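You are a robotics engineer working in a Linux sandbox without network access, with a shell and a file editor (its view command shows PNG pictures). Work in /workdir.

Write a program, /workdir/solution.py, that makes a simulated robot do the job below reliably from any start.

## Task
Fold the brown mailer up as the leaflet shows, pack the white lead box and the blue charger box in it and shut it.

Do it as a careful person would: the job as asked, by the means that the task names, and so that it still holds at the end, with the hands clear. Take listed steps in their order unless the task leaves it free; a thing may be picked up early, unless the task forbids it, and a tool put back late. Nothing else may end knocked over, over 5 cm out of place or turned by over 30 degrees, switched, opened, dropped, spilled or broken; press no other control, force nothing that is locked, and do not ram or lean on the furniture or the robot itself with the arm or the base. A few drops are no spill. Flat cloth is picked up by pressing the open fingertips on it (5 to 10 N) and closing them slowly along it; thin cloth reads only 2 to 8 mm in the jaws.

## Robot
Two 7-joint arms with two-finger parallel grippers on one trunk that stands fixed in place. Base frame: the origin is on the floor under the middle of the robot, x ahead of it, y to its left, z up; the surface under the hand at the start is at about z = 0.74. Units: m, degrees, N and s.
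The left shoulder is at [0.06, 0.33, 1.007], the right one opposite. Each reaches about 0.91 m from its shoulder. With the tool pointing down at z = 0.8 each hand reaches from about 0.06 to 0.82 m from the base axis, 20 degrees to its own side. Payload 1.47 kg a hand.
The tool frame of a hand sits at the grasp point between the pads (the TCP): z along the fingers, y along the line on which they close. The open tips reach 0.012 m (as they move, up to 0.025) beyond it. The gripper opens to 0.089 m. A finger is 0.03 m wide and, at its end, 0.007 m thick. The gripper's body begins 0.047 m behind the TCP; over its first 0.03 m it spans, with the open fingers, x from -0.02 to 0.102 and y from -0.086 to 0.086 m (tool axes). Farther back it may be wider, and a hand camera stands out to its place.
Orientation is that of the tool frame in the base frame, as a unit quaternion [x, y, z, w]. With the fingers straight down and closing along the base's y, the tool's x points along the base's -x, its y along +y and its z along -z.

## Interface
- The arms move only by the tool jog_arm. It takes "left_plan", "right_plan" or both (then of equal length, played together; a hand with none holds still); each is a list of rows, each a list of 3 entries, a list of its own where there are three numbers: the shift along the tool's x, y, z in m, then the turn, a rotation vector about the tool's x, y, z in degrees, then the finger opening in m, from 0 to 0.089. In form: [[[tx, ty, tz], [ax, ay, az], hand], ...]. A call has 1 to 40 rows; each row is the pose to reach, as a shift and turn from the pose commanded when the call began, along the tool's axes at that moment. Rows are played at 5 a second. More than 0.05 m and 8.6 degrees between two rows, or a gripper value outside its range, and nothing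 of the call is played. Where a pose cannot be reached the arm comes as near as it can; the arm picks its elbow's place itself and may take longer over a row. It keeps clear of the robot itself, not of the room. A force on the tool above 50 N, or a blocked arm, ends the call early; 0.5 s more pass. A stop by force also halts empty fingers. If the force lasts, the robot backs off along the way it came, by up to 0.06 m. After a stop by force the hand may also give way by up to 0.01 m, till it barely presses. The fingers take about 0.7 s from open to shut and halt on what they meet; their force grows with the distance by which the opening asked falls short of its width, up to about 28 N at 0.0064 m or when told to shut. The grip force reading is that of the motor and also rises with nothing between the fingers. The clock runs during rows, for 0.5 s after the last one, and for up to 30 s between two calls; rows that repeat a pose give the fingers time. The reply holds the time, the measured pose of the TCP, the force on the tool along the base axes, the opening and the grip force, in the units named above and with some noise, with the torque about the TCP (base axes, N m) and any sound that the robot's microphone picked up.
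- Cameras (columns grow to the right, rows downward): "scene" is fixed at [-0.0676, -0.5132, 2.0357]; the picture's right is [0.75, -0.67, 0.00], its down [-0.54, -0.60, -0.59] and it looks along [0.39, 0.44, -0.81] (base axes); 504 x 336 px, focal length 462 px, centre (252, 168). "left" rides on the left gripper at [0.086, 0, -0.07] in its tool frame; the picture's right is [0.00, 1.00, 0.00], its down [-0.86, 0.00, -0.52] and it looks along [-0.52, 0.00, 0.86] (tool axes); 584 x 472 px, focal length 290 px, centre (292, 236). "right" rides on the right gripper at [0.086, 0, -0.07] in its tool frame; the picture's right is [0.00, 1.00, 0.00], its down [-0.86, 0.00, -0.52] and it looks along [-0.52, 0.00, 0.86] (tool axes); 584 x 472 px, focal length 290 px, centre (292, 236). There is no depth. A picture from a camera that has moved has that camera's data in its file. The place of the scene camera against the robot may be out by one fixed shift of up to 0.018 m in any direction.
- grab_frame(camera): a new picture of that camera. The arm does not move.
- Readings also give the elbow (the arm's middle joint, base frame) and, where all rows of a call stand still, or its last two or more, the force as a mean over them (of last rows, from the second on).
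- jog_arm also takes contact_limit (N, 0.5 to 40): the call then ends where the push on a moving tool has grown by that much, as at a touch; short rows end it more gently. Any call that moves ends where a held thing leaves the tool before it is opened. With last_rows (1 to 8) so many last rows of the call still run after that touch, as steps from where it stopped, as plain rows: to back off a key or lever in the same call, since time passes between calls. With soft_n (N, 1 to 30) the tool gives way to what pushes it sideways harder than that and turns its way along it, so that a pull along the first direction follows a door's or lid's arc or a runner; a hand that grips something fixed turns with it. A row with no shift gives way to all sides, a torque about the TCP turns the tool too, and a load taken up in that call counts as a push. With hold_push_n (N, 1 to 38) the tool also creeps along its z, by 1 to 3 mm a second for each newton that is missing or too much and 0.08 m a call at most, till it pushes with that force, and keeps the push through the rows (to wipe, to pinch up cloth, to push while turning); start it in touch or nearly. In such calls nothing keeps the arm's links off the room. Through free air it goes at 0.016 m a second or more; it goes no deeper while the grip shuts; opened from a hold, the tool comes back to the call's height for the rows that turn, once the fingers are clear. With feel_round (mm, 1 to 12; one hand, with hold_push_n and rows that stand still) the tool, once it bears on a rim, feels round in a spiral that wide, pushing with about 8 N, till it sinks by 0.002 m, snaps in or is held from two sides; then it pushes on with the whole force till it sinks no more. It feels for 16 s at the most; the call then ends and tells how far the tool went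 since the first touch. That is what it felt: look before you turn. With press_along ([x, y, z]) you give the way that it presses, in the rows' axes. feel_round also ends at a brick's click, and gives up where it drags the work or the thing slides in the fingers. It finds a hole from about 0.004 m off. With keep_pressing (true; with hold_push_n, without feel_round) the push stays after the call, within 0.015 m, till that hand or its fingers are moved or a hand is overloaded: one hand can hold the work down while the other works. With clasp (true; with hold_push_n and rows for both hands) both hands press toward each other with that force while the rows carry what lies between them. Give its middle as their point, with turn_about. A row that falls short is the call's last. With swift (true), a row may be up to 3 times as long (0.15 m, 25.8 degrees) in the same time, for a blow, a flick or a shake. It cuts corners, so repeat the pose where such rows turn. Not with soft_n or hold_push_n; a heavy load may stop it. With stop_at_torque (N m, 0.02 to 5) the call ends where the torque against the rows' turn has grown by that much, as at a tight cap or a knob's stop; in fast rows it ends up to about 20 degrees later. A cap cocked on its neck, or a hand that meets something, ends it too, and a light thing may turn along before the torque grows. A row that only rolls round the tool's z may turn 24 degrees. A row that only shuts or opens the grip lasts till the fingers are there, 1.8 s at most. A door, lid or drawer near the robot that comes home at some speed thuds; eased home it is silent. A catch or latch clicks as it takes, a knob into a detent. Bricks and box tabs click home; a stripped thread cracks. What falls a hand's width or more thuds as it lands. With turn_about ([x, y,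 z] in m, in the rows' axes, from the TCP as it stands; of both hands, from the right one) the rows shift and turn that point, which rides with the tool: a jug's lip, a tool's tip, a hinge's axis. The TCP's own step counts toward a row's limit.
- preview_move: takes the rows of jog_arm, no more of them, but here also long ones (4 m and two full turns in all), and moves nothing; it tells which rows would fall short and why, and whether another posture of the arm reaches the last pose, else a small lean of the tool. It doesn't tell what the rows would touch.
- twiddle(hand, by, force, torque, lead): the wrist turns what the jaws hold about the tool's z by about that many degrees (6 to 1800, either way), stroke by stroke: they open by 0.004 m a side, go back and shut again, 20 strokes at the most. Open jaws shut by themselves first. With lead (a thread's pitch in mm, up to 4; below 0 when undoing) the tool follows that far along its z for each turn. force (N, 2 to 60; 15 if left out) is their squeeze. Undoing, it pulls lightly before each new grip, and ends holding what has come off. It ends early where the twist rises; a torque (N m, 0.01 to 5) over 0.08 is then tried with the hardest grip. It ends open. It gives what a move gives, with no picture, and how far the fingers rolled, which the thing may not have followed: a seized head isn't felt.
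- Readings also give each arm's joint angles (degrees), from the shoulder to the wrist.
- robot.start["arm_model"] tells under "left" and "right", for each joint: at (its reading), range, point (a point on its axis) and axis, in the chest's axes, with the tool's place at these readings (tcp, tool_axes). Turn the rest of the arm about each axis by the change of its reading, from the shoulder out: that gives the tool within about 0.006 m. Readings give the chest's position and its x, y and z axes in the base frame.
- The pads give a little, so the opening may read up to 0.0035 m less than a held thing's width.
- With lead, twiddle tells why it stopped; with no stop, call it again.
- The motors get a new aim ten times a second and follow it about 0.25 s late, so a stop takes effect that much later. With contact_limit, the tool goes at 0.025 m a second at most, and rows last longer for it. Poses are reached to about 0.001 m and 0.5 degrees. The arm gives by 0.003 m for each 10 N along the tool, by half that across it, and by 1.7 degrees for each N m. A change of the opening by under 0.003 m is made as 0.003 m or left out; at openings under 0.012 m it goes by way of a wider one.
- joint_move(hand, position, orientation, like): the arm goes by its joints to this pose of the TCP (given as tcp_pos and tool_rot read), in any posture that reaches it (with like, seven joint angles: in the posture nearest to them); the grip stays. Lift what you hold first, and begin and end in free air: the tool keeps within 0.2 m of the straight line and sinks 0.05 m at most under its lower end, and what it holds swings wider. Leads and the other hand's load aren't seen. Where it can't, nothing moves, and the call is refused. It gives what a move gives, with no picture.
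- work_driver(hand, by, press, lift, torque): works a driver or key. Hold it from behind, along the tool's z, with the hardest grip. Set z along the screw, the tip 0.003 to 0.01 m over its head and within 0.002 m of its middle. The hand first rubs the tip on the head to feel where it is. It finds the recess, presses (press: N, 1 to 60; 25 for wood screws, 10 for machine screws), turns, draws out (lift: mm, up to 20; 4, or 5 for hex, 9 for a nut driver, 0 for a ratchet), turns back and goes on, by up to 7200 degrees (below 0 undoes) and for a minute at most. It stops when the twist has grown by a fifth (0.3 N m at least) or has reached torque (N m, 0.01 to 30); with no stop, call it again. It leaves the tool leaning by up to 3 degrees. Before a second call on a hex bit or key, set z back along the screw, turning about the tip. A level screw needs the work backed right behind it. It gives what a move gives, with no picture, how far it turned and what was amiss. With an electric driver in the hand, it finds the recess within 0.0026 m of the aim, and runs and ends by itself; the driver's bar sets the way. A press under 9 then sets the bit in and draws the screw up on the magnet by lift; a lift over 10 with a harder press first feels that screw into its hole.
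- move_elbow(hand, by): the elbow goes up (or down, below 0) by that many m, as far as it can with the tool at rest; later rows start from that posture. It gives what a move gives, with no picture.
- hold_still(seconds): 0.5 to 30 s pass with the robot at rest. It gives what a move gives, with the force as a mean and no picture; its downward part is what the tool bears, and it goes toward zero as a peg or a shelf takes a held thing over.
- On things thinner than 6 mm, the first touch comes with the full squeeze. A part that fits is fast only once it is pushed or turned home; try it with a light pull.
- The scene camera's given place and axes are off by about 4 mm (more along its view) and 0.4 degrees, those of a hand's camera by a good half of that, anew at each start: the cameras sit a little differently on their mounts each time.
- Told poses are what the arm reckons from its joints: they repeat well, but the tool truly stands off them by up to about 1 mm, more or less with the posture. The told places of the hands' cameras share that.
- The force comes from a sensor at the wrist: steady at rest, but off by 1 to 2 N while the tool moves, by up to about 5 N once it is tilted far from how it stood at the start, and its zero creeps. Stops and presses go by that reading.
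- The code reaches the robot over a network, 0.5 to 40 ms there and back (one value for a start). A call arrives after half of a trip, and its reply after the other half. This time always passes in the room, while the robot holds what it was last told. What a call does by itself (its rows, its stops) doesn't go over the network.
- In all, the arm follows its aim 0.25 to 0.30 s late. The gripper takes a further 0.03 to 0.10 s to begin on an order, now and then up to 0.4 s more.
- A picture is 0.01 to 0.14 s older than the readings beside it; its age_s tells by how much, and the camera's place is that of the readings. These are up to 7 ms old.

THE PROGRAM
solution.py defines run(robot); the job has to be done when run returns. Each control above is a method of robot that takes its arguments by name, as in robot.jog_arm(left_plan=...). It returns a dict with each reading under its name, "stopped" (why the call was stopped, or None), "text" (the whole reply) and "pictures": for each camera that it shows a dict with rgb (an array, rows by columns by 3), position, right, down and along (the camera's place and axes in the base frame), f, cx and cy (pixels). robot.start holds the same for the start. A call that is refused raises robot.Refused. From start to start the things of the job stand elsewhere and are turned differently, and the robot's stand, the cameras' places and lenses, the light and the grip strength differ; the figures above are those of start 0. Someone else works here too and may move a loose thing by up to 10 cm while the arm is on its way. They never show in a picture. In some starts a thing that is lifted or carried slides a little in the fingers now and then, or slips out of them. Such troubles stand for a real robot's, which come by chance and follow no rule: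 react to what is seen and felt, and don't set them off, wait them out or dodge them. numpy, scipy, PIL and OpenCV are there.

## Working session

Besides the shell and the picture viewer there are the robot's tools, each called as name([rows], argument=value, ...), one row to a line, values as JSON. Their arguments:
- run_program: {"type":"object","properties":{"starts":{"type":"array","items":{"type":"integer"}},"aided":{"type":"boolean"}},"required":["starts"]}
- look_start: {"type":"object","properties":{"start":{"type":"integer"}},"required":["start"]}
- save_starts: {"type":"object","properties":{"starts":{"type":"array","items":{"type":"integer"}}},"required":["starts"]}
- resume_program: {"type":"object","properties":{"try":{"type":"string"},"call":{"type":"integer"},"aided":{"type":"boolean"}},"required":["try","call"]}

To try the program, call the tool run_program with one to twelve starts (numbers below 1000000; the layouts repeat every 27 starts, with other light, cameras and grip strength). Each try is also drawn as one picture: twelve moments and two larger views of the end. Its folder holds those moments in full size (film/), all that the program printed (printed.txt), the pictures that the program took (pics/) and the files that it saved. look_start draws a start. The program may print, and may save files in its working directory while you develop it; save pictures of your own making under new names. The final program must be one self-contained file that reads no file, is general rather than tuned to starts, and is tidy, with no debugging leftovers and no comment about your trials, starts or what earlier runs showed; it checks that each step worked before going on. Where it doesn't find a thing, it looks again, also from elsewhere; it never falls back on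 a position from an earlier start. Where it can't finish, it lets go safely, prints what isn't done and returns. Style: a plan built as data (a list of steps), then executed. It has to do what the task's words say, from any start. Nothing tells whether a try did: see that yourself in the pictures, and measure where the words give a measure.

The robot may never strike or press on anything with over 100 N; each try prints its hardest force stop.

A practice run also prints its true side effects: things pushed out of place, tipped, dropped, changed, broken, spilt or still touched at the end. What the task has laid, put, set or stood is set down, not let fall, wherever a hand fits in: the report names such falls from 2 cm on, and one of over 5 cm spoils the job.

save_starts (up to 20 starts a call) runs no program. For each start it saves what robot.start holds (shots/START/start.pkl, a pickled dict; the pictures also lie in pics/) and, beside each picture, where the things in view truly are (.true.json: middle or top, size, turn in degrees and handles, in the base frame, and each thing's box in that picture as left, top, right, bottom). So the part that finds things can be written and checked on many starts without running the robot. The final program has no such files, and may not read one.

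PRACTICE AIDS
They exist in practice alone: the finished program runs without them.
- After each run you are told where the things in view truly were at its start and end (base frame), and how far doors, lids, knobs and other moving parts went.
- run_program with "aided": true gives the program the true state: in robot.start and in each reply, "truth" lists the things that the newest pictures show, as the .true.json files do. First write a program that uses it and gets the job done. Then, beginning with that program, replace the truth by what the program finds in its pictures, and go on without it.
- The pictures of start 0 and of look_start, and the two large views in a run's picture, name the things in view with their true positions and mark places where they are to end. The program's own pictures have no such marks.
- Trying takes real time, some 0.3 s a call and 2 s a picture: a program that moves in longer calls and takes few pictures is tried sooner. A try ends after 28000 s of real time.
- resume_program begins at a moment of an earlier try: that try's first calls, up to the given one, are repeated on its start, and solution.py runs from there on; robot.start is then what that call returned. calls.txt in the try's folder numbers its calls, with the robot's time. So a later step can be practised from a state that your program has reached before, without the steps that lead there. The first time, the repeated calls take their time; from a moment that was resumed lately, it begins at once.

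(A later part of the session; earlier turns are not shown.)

```bash
cd /workdir; ls -la . src dev | head -100; cat src/a_model.py
```

```text
.:
total 36
drwxr-xr-x  8 agent agent 4096 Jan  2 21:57 .
drwxr-xr-x 22 root  root  4096 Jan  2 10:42 ..
drwxr-xr-x  3 agent agent 4096 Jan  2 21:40 dev
drwxr-xr-x  2 agent agent 4096 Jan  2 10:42 pics
drwxr-xr-x 59 agent agent 4096 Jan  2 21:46 runs
drwxr-xr-x 16 agent agent 4096 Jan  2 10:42 shots
-rw-r--r--  1 agent agent   65 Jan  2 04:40 solution.py
drwxr-xr-x  2 agent agent 4096 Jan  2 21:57 src
drwxr-xr-x  3 agent agent 4096 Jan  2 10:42 start0

dev:
total 2328
drwxr-xr-x 3 agent agent    4096 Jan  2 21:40 .
drwxr-xr-x 8 agent agent    4096 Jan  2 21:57 ..
-rwxr-xr-x 1 agent agent      76 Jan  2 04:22 L
drwxr-xr-x 2 agent agent    4096 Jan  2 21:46 __pycache__
-rw-r--r-- 1 agent agent    5464 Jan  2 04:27 base.py
-rw-r--r-- 1 agent agent    1246 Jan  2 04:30 e1.py
-rw-r--r-- 1 agent agent    1156 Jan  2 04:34 e2.py
-rw-r--r-- 1 agent agent     224 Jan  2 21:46 ex.py
-rw-r--r-- 1 agent agent    5445 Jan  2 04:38 geo.py
-rw-r--r-- 1 agent agent    1463 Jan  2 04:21 kin.py
-rw-r--r-- 1 agent agent    8376 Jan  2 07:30 lib.py
-rw-r--r-- 1 agent agent 2276153 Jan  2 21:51 m.png
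-rw-r--r-- 1 agent agent     622 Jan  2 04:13 mont.py
-rw-r--r-- 1 agent agent     688 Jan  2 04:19 ortho.py
-rw-r--r-- 1 agent agent    1733 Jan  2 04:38 p1.py
-rw-r--r-- 1 agent agent     805 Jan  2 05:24 p2.py
-rw-r--r-- 1 agent agent     847 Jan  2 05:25 p3.py
-rw-r--r-- 1 agent agent    5180 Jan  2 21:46 paths.py
-rw-r--r-- 1 agent agent    7038 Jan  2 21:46 steps.py
-rw-r--r-- 1 agent agent     543 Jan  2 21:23 t1.py
-rw-r--r-- 1 agent agent     818 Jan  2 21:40 t2.py

src:
total 32
drwxr-xr-x 2 agent agent 4096 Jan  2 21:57 .
drwxr-xr-x 8 agent agent 4096 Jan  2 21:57 ..
-rw-r--r-- 1 agent agent 7604 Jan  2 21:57 a_model.py
-rw-r--r-- 1 agent agent 6142 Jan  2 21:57 b_paths.py
-rw-r--r-- 1 agent agent 6812 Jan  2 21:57 d_arms.py
"""Fold the brown mailer, pack the two boxes in it and shut it.

One hand holds the card while the other bends a crease past its angle, so that it
springs back to about square. After each step the hand cameras fit a model of the
card to its outline; that gives its place and shows whether the step worked.

Lengths are in mm, angles in degrees. The mailer's frame has its origin on the bench
under the middle of the base panel, u to the right, v toward the lid and z up.
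A hand pose is [u, v, z, lean_u, lean_v, cam, opening]: the middle of the fingertips,
the lean of the hand from upright, the bearing of its camera and the finger opening.
Poses are written for the right hand; the left hand plays them mirrored.
"""
import re
from collections import namedtuple

import cv2
import numpy as np
from scipy.spatial.transform import Rotation

HANDS = ('left', 'right')
SIDE = {'left': -1, 'right': 1}
OTHER = {'left': 'right', 'right': 'left'}
BENCH_Z = 740.0
UP = np.array([0.0, 0.0, 1.0])
ramp = np.interp


class Trouble(Exception):
    """A step did not go as it should."""


# ------------------------------------------------------------------ geometry

def sin(degrees):
    return np.sin(np.radians(degrees))


def cos(degrees):
    return np.cos(np.radians(degrees))


def bearing(x, y):
    return np.degrees(np.arctan2(y, x))


def heading(degrees):
    return np.array([cos(degrees), sin(degrees), 0.0])


def wrap(degrees, period=360):
    return (degrees + period / 2) % period - period / 2


def unit(vector):
    return np.asarray(vector, float) / np.linalg.norm(vector)


def turn(axis, degrees):
    return cv2.Rodrigues(unit(axis) * np.radians(degrees))[0]


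def axes_from(z, x):
    """Right-handed axes with this z, and an x as near to the given one as may be."""
    z = unit(z)
    x = unit(x - z * (x @ z))
    return np.column_stack([x, np.cross(z, x), z])


def grid(*ranges):
    return np.stack(np.meshgrid(*ranges, indexing='ij'), -1).reshape(-1, len(ranges)).astype(float)


def rectangle(u0, u1, v0, v1):
    return [(u0, v0), (u1, v0), (u1, v1), (u0, v1)]


def distance_to(outline, points):
    """Distance of each 2D point from a convex polygon; 0 inside it."""
    corners = np.array(outline, float)
    sides = np.roll(corners, -1, 0) - corners
    offsets = points[:, None, :2] - corners
    along = np.clip((offsets * sides).sum(-1) / (sides * sides).sum(-1), 0, 1)
    distance = np.linalg.norm(offsets - along[..., None] * sides, axis=-1).min(1)
    cross = sides[:, 0] * offsets[..., 1] - sides[:, 1] * offsets[..., 0]
    return np.where((cross >= 0).all(1) | (cross <= 0).all(1), 0, distance)


# ------------------------------------------------------------------ the card

Panel = namedtuple('Panel', 'parent pivot axis outline')
HALF_CARD = 1.5
LID_END = 238.5


def cut_blank():
    """The panels of the flat blank, each hinged to one listed before it."""
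    panels = {
        'base': Panel(None, None, None, rectangle(-98, 98, -59, 59)),
        'front': Panel('base', (0, -59), (-1, 0), rectangle(-95.3, 95.3, -124, -59)),
        'back': Panel('base', (0, 59), (1, 0), rectangle(-95.3, 95.3, 59, 123.3)),
        'lid': Panel('back', (0, 123.3), (1, 0), rectangle(-88, 88, 123.3, LID_END)),
        'tuck': Panel('lid', (0, LID_END), (1, 0), [
            (-83, LID_END), (83, LID_END), (83, 276), (77, 290), (62, 297), (-62, 297), (-77, 290), (-83, 276)]),
    }
    ear = [(95.3, 62), (147, 62), (151, 66), (151, 107), (128, 121.3), (95.3, 121.3)]
    wing = [(87.5, 125), (100, 127), (120, 140), (135, 158), (145, 174), (145, 212), (87.5, 232)]
    for side, sign in SIDE.items():
        for name, parent, outline in (
                ('front ear', 'front', [(u, -v) for u, v in ear]),
                ('back ear', 'back', ear),
                ('outer', 'base', rectangle(98, 163.5, -61, 61)),
                ('top', f'outer {side}', rectangle(163.5, 170.5, -57, 57)),
                ('inner', f'top {side}', [(170.5, -57), (235, -54), (235, 54), (170.5, 57)]),
                ('wing', 'lid', wing)):
            outline = [(sign * u, v) for u, v in outline]
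            panels[f'{name} {side}'] = Panel(parent, (outline[0][0], 0), (0, -sign), outline)
    return panels


PANELS = cut_blank()
CREASES = [name for name in PANELS if name != 'base']


def placements(angles):
    """Rotation and shift of each panel in the mailer's frame at these crease angles."""
    placed = {'base': (np.eye(3), HALF_CARD * UP)}
    for name in CREASES:
        parent, pivot, axis, _ = PANELS[name]
        rotation, shift = placed[parent]
        fold, pivot = turn([*axis, 0], angles.get(name, 0)), np.array([*pivot, 0.0])
        placed[name] = rotation @ fold, shift + rotation @ (pivot - fold @ pivot)
    return placed


def on_card(angles, panel, u, v, w=0):
    """Where a point of the flat blank, w above the card's middle, comes to lie."""
    rotation, shift = placements(angles)[panel]
    return rotation @ [u, v, w] + shift


# ------------------------------------------------------------------ hand poses

def tip_length(opening):
    """How far the fingertips reach beyond the TCP."""
    return np.sqrt(55 ** 2 - (opening / 2 - 9) ** 2) - 30


def finger_points(opening):
    """Points of both fingers in tool axes, from the middle of the tips."""
    across, pad = np.linspace(-15, 15, 11), opening / 2
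    finger = np.vstack([grid(across, [pad, pad + 6], np.linspace(-12, 0, 5)),
                        grid(across, [pad, pad + 12.5], np.linspace(-42, -12, 9))])
    return np.vstack([finger, finger * [1, -1, 1]])


def tool_axes(pose):
    upright = axes_from(-UP, heading(pose[5]))
    return cv2.Rodrigues(np.radians([-pose[4], pose[3], 0.0]))[0] @ upright


def pose_at(point, lean_u=0, lean_v=0, cam=270, opening=0, pad=0):
    """The pose that puts the tips, or the place `pad` beside their middle along y, at a point."""
    pose = np.array([*point, lean_u, lean_v, cam, opening], float)
    pose[:3] -= tool_axes(pose)[:, 1] * pad
    return pose


def pose_from(point, axes, near_cam, opening):
    up = -axes[:, 2]
    lean = np.degrees(np.arccos(np.clip(up[2], -1, 1))) * heading(bearing(up[0], up[1]))
    x = cv2.Rodrigues(np.radians([lean[1], -lean[0], 0.0]))[0] @ axes[:, 0]
    return np.array([*point, *lean[:2], near_cam + wrap(bearing(x[0], x[1]) - near_cam), opening])


def moved(pose, u=0, v=0, z=0):
    return pose + [u, v, z, 0, 0, 0, 0]


def opened(pose, opening):
    return np.r_[pose[:6], opening]


def resting(pose, z=0):
    """The pose raised or lowered until the lowest corner of a finger is at z."""
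    return moved(pose, z=z - pose[2] - (finger_points(pose[6]) @ tool_axes(pose)[2]).min())


def touching(angles, panel, pose, finger=0):
    """The pose moved square to a panel until the outer (1), inner (-1) or either finger meets its outside."""
    rotation, shift = placements(angles)[panel]
    axes, points = tool_axes(pose), finger_points(pose[6])
    points = points[points[:, 1] * axes[0, 1] * finger >= 0]
    local = (points @ axes.T + pose[:3] - shift) @ rotation
    over = distance_to(PANELS[panel].outline, local) < 1
    return moved(pose, *rotation[:, 2] * (-local[over, 2].max() - HALF_CARD)) if over.any() else pose


def trace(path, *corners, step=4):
    """Poses of a path whose arguments run through these corners, the first one left out."""
    corners = [np.atleast_1d(corner).astype(float) for corner in corners]
    return [path(*arguments) for a, b in zip(corners, corners[1:])
            for arguments in np.linspace(a, b, int(np.ceil(abs(b - a).max() / step)) + 1)[1:]]
```

```bash
cd /workdir; cat src/b_paths.py; cat src/d_arms.py
```

```text
# ------------------------------------------------------------------ paths of the folding hand

class Edge(namedtuple('Edge', 'point outward lies radius cam')):
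    """A free edge of the flat blank, by which one rubber pad lifts a flap.

    outward is the bearing of the edge's normal, lies that of the flap from its crease."""

    def pose(self, angle, lean, overlap, depth, opening, sway=0):
        """The pad on the edge, `overlap` toward the crease and with its tip `depth` past the card."""
        outward, lies = heading(self.outward), heading(self.lies)
        along = lies * cos(angle) + UP * sin(angle)
        under = lies * sin(angle) - UP * cos(angle)
        x = turn(np.cross(lies, UP), angle) @ heading(self.cam)
        up = outward * sin(lean) + UP * cos(lean)
        up = unit(up - x * (up @ x))
        axes = axes_from(-up, x)
        pad = np.sign(axes[:, 1] @ outward)
        axes = turn(axes[:, 1] * pad, sway) @ axes
        point = (np.array([*self.point, HALF_CARD]) - lies * self.radius + (self.radius - overlap) * along
                 - depth * (along if angle + lean > 90 else up)
                 + under * (HALF_CARD + 15 * abs(axes[:, 0] @ under) * ramp(angle + lean, [80, 100], [0, 1])))
        return pose_from(point - axes[:, 1] * pad * opening / 2, axes, self.cam, opening)


FRONT_EDGE = Edge((40, -124), 270, 270, 65, 0)
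WING_EDGE = Edge((110, 224.2), 71, 90, 165.2, -19)
SIDE_EDGE = Edge((235, 0), 0, 0, 68, 90)


def front_path(angle, overlap=0):
    return FRONT_EDGE.pose(angle, ramp(angle, [10, 45, 90, 134], [7, 15, 10, 0]), overlap,
                           ramp(angle, [50, 80], [-0.8, 11]), 36, ramp(angle, [45, 100], [0, -20]))


def back_path(angle, overlap=0, depth=None, opening=44):
    """The back wall is raised by the far edge of a lid wing."""
    return WING_EDGE.pose(angle, ramp(angle, [20, 60, 138], [6, 22, -10]), overlap,
                          depth or ramp(angle, [45, 70], [-0.7, 14]), opening, ramp(angle, [50, 80], [0, 4]))


def side_path(angle, overlap=0, depth=-0.8):
    """The side panel is lifted by its end, which bends its two outermost creases."""
    return SIDE_EDGE.pose(angle, ramp(angle, [10, 45], [7, 22]), overlap, depth, 44)


def ear_path(wall, angle, wall_angle=78):
    """The shut fingers push an ear of the front or back wall inward."""
    ear = f'{wall} ear right'
    angles = {wall: wall_angle, ear: angle}
    reach = 95.3 + ramp(angle, [0, 90, 150], [38, 36, 42])
    if wall == 'back':
        at = [0, 30, 60, 90, 120, 150, 165]
        pose = pose_at([*on_card(angles, ear, reach, 81, -8)[:2], 22],
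                       ramp(angle, at, [50, 50, 47, 35, 30, 20, 10]),
                       ramp(angle, at, [20, 7, -11, -25, -27, -32, -38]),
                       ramp(angle, at, [240, 233, 230, 240, 240, 250, 260]))
    else:
        pose = pose_at([*on_card(angles, ear, reach, -81, -8)[:2], 32], 10)
    return touching(angles, ear, pose)


def side_angles(outer, roll):
    """The side panel's creases, with `roll` shared between the two at the wall's top."""
    top = ramp(roll, [0, 40, 110, 150, 180], [0, 28, 98, 103, 90])
    return {'outer right': outer, 'top right': top, 'inner right': roll - top}


def raise_path(outer, roll):
    """The outer finger carries the side panel up and over."""
    angles = side_angles(outer, roll)
    pose = pose_at(on_card(angles, 'inner right', 217, 0, -HALF_CARD),
                   ramp(outer + roll, [90, 150], [22, 28]), 0, 90, 44, pad=22)
    return touching(angles, 'inner right', pose, finger=1)


def roll_path(outer, roll):
    """The inner finger rolls the inner wall down while the other one stays outside the outer wall."""
    angles = side_angles(outer, roll)
    point = on_card(angles, 'inner right', 170.5 + ramp(roll, [60, 180], [52, 44]), 0, -HALF_CARD)
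    lean = ramp(outer + roll, [90, 130, 170, 190, 230, 265], [0, 5, 16, 16, 10, 0])
    opening = 68
    if outer > 89 and roll > 60:
        opening = np.clip((100 - point[0] + ramp(roll, [60, 100, 170], [8, 2, 0])) / cos(lean), 10, 68)
    pose = pose_at(point, lean, -13, 270, opening,
                   pad=opening / 2 + ramp(outer + roll + lean, [120, 180, 200], [6, 3, 0]))
    return touching(angles, 'inner right', pose, finger=-1) if roll < 165 else pose


def draw_ears_path(top, depth):
    """The open fingers go down over both ears and close, which draws front and back wall upright."""
    return pose_at((100, 0, top - depth - ramp(depth, [0, 3, 10], [0, 3, 0])),
                   0, ramp(depth, [10, 20], [0, -3]), 0, ramp(depth, [3, 20], [89, 30]))


def wing_path(angle):
    """The shut fingers fold a wing against the standing lid, which gives a little."""
    angles = {'back': 89, 'lid': ramp(angle, [0, 20, 60, 100, 130], [0, 7, 7, 0, -8]), 'wing right': angle}
    pose = pose_at(on_card(angles, 'wing right', 87.5 + ramp(angle, [0, 90, 150], [46, 42, 44]), 190, -10),
                   ramp(angle, [0, 60, 100, 160], [15, 25, 25, 8]),
                   ramp(angle, [0, 45, 90, 160], [6, -10, -32, -42]),
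                   ramp(angle, [0, 30, 90, 160], [225, 222, 205, 235]))
    return touching(angles, 'wing right', pose)


def tuck_path(angle, opening=0):
    """The tuck is pinched from the side and rolled about its crease."""
    angles = {'back': 89.5, 'tuck': angle}
    rotation = placements(angles)['tuck'][0]
    axes = axes_from(-rotation @ heading(20), rotation @ heading(-70))
    return pose_from(on_card(angles, 'tuck', 62, LID_END + 38) + 1.5 * UP, axes, 30, opening)


def lid_path(lid, lean, opening):
    """The rear finger on the outside of the lid."""
    point = on_card({'back': 89.5, 'lid': lid}, 'lid', 25, LID_END - 32, -HALF_CARD)
    return pose_at(point, 0, lean, 180, opening, pad=opening / 2)


def lid_and_tuck_path(lid, tuck):
    """The rear finger on the lid, the front one on the tuck."""
    angles = {'back': 89.5, 'lid': lid, 'tuck': tuck}
    span = on_card(angles, 'tuck', 0, LID_END + 37, -HALF_CARD) - on_card(angles, 'lid', 0, LID_END - 32, -HALF_CARD)
    return lid_path(lid, bearing(-span[1], span[2]), np.linalg.norm(span))


# ------------------------------------------------------------------ the arms

SHOULDER = np.array([60.0, 330.0])


class Arms:
    """Moves the hands through poses given in the mailer's frame."""

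    def __init__(self, robot):
        self.robot, self.reply = robot, robot.start
        self.tcp, self.axes, self.cam, self.preload = {}, {}, {}, {}
        self.opening = {hand: self.gap(hand) for hand in HANDS}
        self.set_frame(420, 0, -90)
        for hand in HANDS:
            self.take_reading(hand)
            self.cam[hand] = 90 - self.reply[f'{hand}_joint angles'][6]

    def set_frame(self, x, y, yaw):
        self.origin, self.frame = np.array([x, y, BENCH_Z]), turn(UP, yaw)

    def own_axes(self, hand):
        """The mailer's axes as this hand uses them: mirrored for the left one."""
        return self.frame * [SIDE[hand], 1, 1]

    def reading(self, hand):
        return (1000 * np.array(self.reply[f'{hand}_tcp_pos']),
                Rotation.from_quat(self.reply[f'{hand}_tool_rot']).as_matrix())

    def take_reading(self, hand):
        self.tcp[hand], self.axes[hand] = self.reading(hand)

    def gap(self, hand):
        return min(89.0, 1000 * self.reply[f'{hand}_opening'])

    def force(self, hand):
        return self.own_axes(hand).T @ self.reply[f'{hand}_contact_force']

    def pose(self, hand):
        """The pose last commanded."""
        own, axes, opening = self.own_axes(hand), self.axes[hand], self.opening[hand]
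        tips = own.T @ (self.tcp[hand] + axes[:, 2] * tip_length(opening) - self.origin)
        return pose_from(tips, own.T @ axes * [1, SIDE[hand], 1], self.cam[hand], opening)

    def target(self, hand, pose):
        """TCP, tool axes and opening of a pose in the base frame."""
        own = self.own_axes(hand)
        axes = own @ tool_axes(pose) * [1, SIDE[hand], 1]
        return self.origin + own @ pose[:3] - axes[:, 2] * tip_length(pose[6]), axes, pose[6]

    def row(self, hand, tcp, axes, opening):
        tool = self.axes[hand].T
        return [(tool @ (tcp - self.tcp[hand]) / 1000).tolist(),
                Rotation.from_matrix(tool @ axes).as_rotvec(degrees=True).tolist(),
                float(np.clip(opening, 0, 89)) / 1000]

    def play(self, targets, **options):
        """Play a list of targets for each hand. True if a touch ended it early."""
        done, count = 0, len(next(iter(targets.values())))
        while done < count:
            part = {hand: rows[done:done + 40] for hand, rows in targets.items()}
            plans = {f'{hand}_plan': [self.row(hand, *row) for row in rows] for hand, rows in part.items()}
            self.reply = self.robot.jog_arm(**plans, **options)
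            text, stopped = self.reply['text'], self.reply['stopped']
            short = 'out of reach' in text
            for hand, rows in part.items():
                self.tcp[hand], self.axes[hand], self.opening[hand] = rows[-1]
                if stopped or short or 'hold_push_n' in options or np.linalg.norm(self.force(hand)) < 1.2:
                    self.take_reading(hand)
            if short:
                raise Trouble('a pose is out of reach')
            if not stopped:
                done += 40
            elif 'held thing left' in text:
                # Card that leaves a pad also ends a call; the path goes on from there.
                done += max(1, int(re.search(r'stopped in row (\d+)', text)[1]) - 2)
            elif 'contact_limit' in options:
                return True
            else:
                raise Trouble('a hand met something hard')
        return False

    def move(self, hand, *way, step=35, **options):
        """Go through these poses in straight pieces. True if a touch ended it early."""
        poses = [self.pose(hand)]
        for pose in way:
            change = pose - poses[-1]
            angle = Rotation.from_matrix(tool_axes(pose).T @ tool_axes(poses[-1])).magnitude()
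            rows = max(1, np.linalg.norm(change[:3]) / step, np.linalg.norm(change[3:6]) / 7.5, np.degrees(angle) / 7.5)
            poses += list(np.linspace(poses[-1], pose, int(np.ceil(rows - 0.001)) + 1)[1:])
        self.cam[hand] = poses[-1][5]
        return self.play({hand: [self.target(hand, pose) for pose in poses[1:]]}, **options)

    def jump(self, hand, pose):
        """Go by the joints to a pose in free air, with the elbow straight above the arm's line."""
        tcp, axes, _ = self.target(hand, opened(pose, self.opening[hand]))
        swing = bearing(tcp[0] - SHOULDER[0], SHOULDER[1] + SIDE[hand] * tcp[1])
        self.reply = self.robot.joint_move(
            hand=hand, position=(tcp / 1000).tolist(), orientation=Rotation.from_matrix(axes).as_quat().tolist(),
            like=[float(swing), 0, 0, 135, 0, 45, float(swing + 90 - pose[5])])
        self.take_reading(hand)
        self.cam[hand] = pose[5]

    def wait(self, seconds):
        self.reply = self.robot.hold_still(seconds=seconds)

    def pushing(self, hand, direction, newtons):
        """Options for a move that keeps up a push."""
        along = self.axes[hand].T @ self.own_axes(hand) @ direction
        return {'hold_push_n': newtons, 'press_along': along.tolist()}

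    def touch_down(self, hand, pose, z=0):
        """Lower the fingers on to a surface near the height z, and tell where it is."""
        self.move(hand, resting(pose, z + 30))
        if self.move(hand, resting(pose, z + 10), step=4, contact_limit=8):
            raise Trouble('something lies under the hand')
        self.move(hand, resting(pose, z - 5), step=2, contact_limit=2.5)
        return self.pose(hand)[2] - resting(pose)[2]

    def press(self, hand, newtons, sideways=(0, 0)):
        """Keep pressing down. The arm bends under the load; a small shift makes up for that."""
        options = dict(self.pushing(hand, -UP, newtons), keep_pressing=True)
        shoulder = np.r_[SHOULDER * [1, -SIDE[hand]] - self.tcp[hand][:2], 0]
        shift = unit(self.own_axes(hand).T @ shoulder)[:2] * 0.27 * newtons + 0.6 * np.array(sideways)
        start = self.pose(hand)
        self.move(hand, *[moved(start, *shift * share) for share in ramp(range(10), [3, 7], [0, 1])], **options)
        trim = 0.55 * (self.force(hand)[:2] + sideways)
        if np.linalg.norm(trim) > 1.7:
            self.move(hand, *[moved(self.pose(hand), *trim)] * 3, **options)
            shift = shift + trim
        self.preload[hand] = np.r_[-shift, 0.4 * newtons]

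    def rise(self, hand, by):
        """Go straight up, first taking the bend of a press out of the arm."""
        start, unload = self.pose(hand), self.preload.pop(hand, np.zeros(3))
        ease = [moved(start, *unload * share) for share in (0.3, 0.6, 0.9, 1.2) if unload.any()]
        self.move(hand, *ease, moved(start, *unload + by * UP))
```

```bash
cd /workdir; cat dev/steps.py
```

```text
from lib import *
def frame_(A):
    A.reframe(); A.O[2]=.74
def drag(A,c1,yaw1):
    frame_(A); c0=A.O[:2].copy(); y0=A.yaw; c1=np.array(c1)
    n=int(max(np.linalg.norm(c1-c0)/.008,abs(yaw1-y0)/3))+2
    Q={h:mir(h,P((135,0,0),cam=180)) for h in H}
    A.play(**{h:[sh(Q[h],z=40),sh(Q[h],z=10)] for h in H},quiet=True)
    Q={h:sh(Q[h],z=-2) for h in H}
    A.play(**{h:[Q[h]] for h in H},step=2)
    W={h:[] for h in H}; O,M=A.O,A.M
    for t in (1-np.cos(np.linspace(0,np.pi,n+1)[1:]))/2:
        d=M.T@np.r_[(c1-c0)*t,0]*1000; a=(yaw1-y0)*t; Rz=rot([0,0,1],a)
        for h in H: q=Q[h]; W[h].append(np.r_[Rz@q[:3]+d,(Rz@[*q[3:5],0])[:2],q[5]+a,0])
    A.play(**W); A.setframe(c1,yaw1)
    A.play(**{h:[sh(A.q(h),z=50)] for h in H},quiet=True); frame_(A)
def hold(A,h,q,n=30,want=(0,0),via=110):
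    goto(A,h,rest(q,via),via); A.mv(h,rest(q,30),quiet=True); z=A.down(h,mir(h,q)); A.press(h,n,want); frame_(A)
def goto(A,h,q,via=110):
    c=A.me(h); w=[sh(c,z=max(0,via-c[2]))]
    if min(c[5],q[5])<170 and abs(c[5]-q[5])>25 and max(c[5],q[5])>20: w+=[P((max(290,c[0]),0,via),cam=c[5],o=c[6]),P((290,0,via),cam=q[5],o=q[6])]
    A.mv(h,*w,sh(q,z=max(0,via-q[2])),quiet=True)
def push(A,h,d,n): return dict(hold_push_n=n,press_along=list(A.R[h].T@A.M@np.array(d,float)))
def lift(A,h,path,E,n,b0,b1,via=110,d=3):
    q=path(0,-8); goto(A,h,q,via); z=A.down(h,mir(h,q)); z=max(z,-2)
    A.mv(h,rest(q,z-.5),quiet=True); q=rest(path(0,2.5),z-1.2); A.mv(h,q,step=2); kw=push(A,h,-E.n*[SG[h],1,1],n)
    A.mv(h,*[q]*8,**kw)
    e=A.me(h)-path(0); e[3:]=0; print('floor %.1f edge'%z,e[:3])
    A.mv(h,*[path(x)+e for x in np.arange(b0,0,-d)[::-1]],**push(A,h,-E.n*[SG[h],1,1],n))
    e=A.me(h)-path(b0); e[3:]=0; print('  off',e[:3])
    A.mv(h,*[path(b)+e*I(b,[b0,b0+30],[1,0]) for b in np.arange(b1,b0+1,-4)[::-1]])
def front_wall(A):
    h='right'; hold(A,'left',P((0,35,0),25,10,150),want=(0,-3))
    lift(A,h,front,FRONT,8,39,134,via=60); A.wait(5,'front')
    A.mv(h,*[front(b) for b in (120,105,90,78)],quiet=True); q=sh(front(78),v=-10); q[6]=50; A.mv(h,q,sh(q,z=40)); A.wait(.5,'front')
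def back_wall(A):
    h='right'; A.up('left',100); hold(A,'left',P((40,-5,0),20,0,180),25)
    A.reset(h); lift(A,h,back,WING,8,39,86,d=1); A.wait(4,'back','lid')
    A.mv(h,*[back(b,0,66,14) for b in range(80,25,-6)],quiet=True); A.wait(.5,'back','lid')
    if A.ang['back']<20: raise RuntimeError
    A.up('left',100); hold(A,'left',P((205,0,0),10,0,0,70),20)
    A.mv(h,*[back(b,0,66,14) for b in range(30,143,4)]); A.wait(5,'back','lid')
    A.mv(h,*[back(b,0,66) for b in range(136,65,-6)],quiet=True); A.mv(h,sh(A.me(h),u=60,z=30)); A.wait(.5,'back','lid')

BASE=P((40,0,0),18,0,0)
def ears(A,h,amax=155):
    for k in ('bearR','fearR'):
        n=k[:-1]+h[0].upper(); q=ear(k,-15)
        if k=='bearR': goto(A,h,sh(q,u=70),150); A.mv(h,sh(q,u=70),q,quiet=True)
        else: goto(A,h,q); A.mv(h,q,quiet=True)
        A.mv(h,*[ear(k,a) for a in np.linspace(0,amax,17)]); A.wait(5,n,'front','back',h=h)
        A.mv(h,*[ear(k,a) for a in np.linspace(amax,70,8)],sh(ear(k,70),u=15),quiet=True); A.wait(.5,n,'front','back',h=h)
def pin(A,h):
    q=P((100,0,78),0,0,0,89); goto(A,h,q,175); A.mv(h,q,q,quiet=True); A.mv(h,sh(q,z=-16),step=2,contact_limit=3); z=A.me(h)[2]
    f=lambda t:P((100,0,z-I(t,[0,3,10,14,20],[0,6,10,14,20])),0,-I(t,[10,20],[0,3]),0,I(t,[3,20],[89,30]))
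    for t0 in (0,10,14,17): A.mv(h,*[f(t) for t in range(t0+1,{0:10,10:14,14:17,17:20}[t0]+1)])
    A.wait(1,'front','back','lid',h=h)
def clamp(A,h):
    q=P((98,1,22),0,-7,270,26); goto(A,h,q,110); A.mv(h,q,q,quiet=True); q[6]=0; A.mv(h,q,q,q); A.show()
def side_wall(A,h):
    n=h[0].upper(); K=['outer'+n,'top'+n,'inner'+n,'fear'+n,'bear'+n]
    lift(A,h,side,SIDE,7,27,55,d=2); A.wait(3,*K,h=h)
    A.mv(h,*[side(b) for b in range(50,19,-5)],side(20,-8),side(20,-8,16)); A.wait(.5,*K,h=h)
    A.mv(h,*[side(b,0,16) for b in range(20,66,5)]); A.show()
    A.mv(h,*[over(b,I(b,[0,45],[60,40])) for b in range(5,50,5)])
    A.mv(h,*[over(b,40) for b in range(50,92,5)])
    A.mv(h,*[over(92,t) for t in range(40,56,5)])
    A.wait(5,*K,h=h)
    A.mv(h,*[over(I(t,[30,55],[55,92]),t) for t in range(55,29,-4)],sh(over(55,30),u=20,z=5),sh(over(55,30),u=20,z=50)); A.wait(1,*K,h=h)
def roll_wall(A,h,free=None):
    n=h[0].upper(); K=['outer'+n,'top'+n,'inner'+n,'front','back']
    q=sh(roll(50,25),u=15); A.mv(h,sh(q,u=10,z=60),q,quiet=True)
    A.mv(h,*[roll(b,I(b,[50,91],[25,45])) for b in range(50,92,8)],*[roll(91,t) for t in range(45,76,5)])
    if free: free()
    A.mv(h,*[roll(90,t) for t in range(78,181,3)]); A.wait(3,*K,h=h)
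    q=A.me(h); q[6]=24; A.mv(h,q,q,sh(q,z=65)); A.wait(.5,*K,h=h)
def click(A,h):
    q=P((93,0,78),0,-13,270); A.mv(h,sh(q,z=8),q,quiet=True); A.mv(h,sh(q,z=-12),step=2,contact_limit=3)
    A.press(h,28); A.up(h,30); A.show()
def pinch(A,h,q,via=110,o=26):
    q=q.copy(); q[6]=o; goto(A,h,q,via); A.mv(h,q,q,quiet=True); q[6]=0; A.mv(h,q,q,q)
def unpinch(A,h,o=26,dz=70):
    q=A.me(h); q[6]=o; A.mv(h,q,q,q,sh(q,z=dz),quiet=True)
def wings(A,h,amax=165):
    n='wing'+h[0].upper(); q=wing(-18); c=A.me(h); A.mv(h,sh(c,z=max(0,130-c[2])),P((200,0,140),cam=225),sh(q,u=60),q,quiet=True)
    for a0,a1 in ((-10,45),(45,90),(90,135),(135,amax)): A.mv(h,*[wing(a) for a in np.linspace(a0,a1,7)[1:]])
    A.wait(5,n,'lid',h=h)
    A.mv(h,*[wing(a) for a in np.linspace(amax-10,70,8)],sh(wing(70),u=40),quiet=True); A.wait(.5,n,'lid',h=h)
def rim(A,h,n=20):
    goto(A,h,sh(RIM,u=15),130); A.mv(h,sh(RIM,z=10),quiet=True); A.mv(h,sh(RIM,z=-6),step=2,contact_limit=2.5); A.press(h,n); frame_(A)
def line(f,*pts,d=4):
    out=[]
    for a,b in zip(pts,pts[1:]):
        a,b=np.array(a,float),np.array(b,float); n=int(np.ceil(abs(b-a).max()/d)); out+=[f(*(a+(b-a)*k/n)) for k in range(1,n+1)]
    return out
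def crease_tuck(A,h,tmax=95):
    q=sh(twist(0,o=44),z=1.5); A.mv(h,P((150,-30,140),cam=230),quiet=True); A.reset(h,1)
    goto(A,h,P((260,20,200),cam=0,o=44),170); A.mv(h,sh(q,u=60,z=20),q,q); q[6]=0; A.mv(h,q,q,q)
    for t0,t1 in ((0,30),(30,60),(60,80),(80,tmax)): A.mv(h,*[sh(twist(t),z=1.5) for t in np.linspace(t0,t1,7)[1:]])
    A.wait(5,'lid','tuck',h=h)
    A.mv(h,*[sh(twist(t),z=1.5) for t in np.linspace(tmax,55,8)[1:]]); q=twist(55,o=30); A.mv(h,q,q,q,sh(q,u=60,z=10)); A.wait(.5,'lid','tuck',h=h)
    A.mv(h,P((260,20,200),cam=0,o=44))
def shut(A,h):
    q=lidpush(-6,32); A.mv(h,sh(q,u=170,z=20,v=10),sh(q,z=20,v=10),q)
    f=lambda l:lidpush(l,I(l,[0,52],[32,12]))
    for a,b in ((-6,10),(10,25),(25,52)): A.mv(h,*line(f,(a,),(b,),d=3))
    A.mv(h,corner(52,35))
    for a,b in (((52,35),(52,80)),((52,80),(52,113)),((52,113),(60,109)),((60,109),(68,102))): A.mv(h,*line(corner,a,b,d=3))
    c=corner(68,102); A.mv(h,*line(lidpush,(68,c[4],c[6]),(68,-10,70),d=4))
    for a,b in ((68,80),(80,89)): A.mv(h,*line(lambda l:lidpush(l,-10,70),(a,),(b,),d=2))
    A.wait(2,'lid','tuck',h=h); q=A.me(h); A.mv(h,*[q]*12,**push(A,h,[0,0,-1],15)); A.wait(3,'lid','tuck',h=h); A.up(h,70); A.wait(5,'lid','tuck',h=h)
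```

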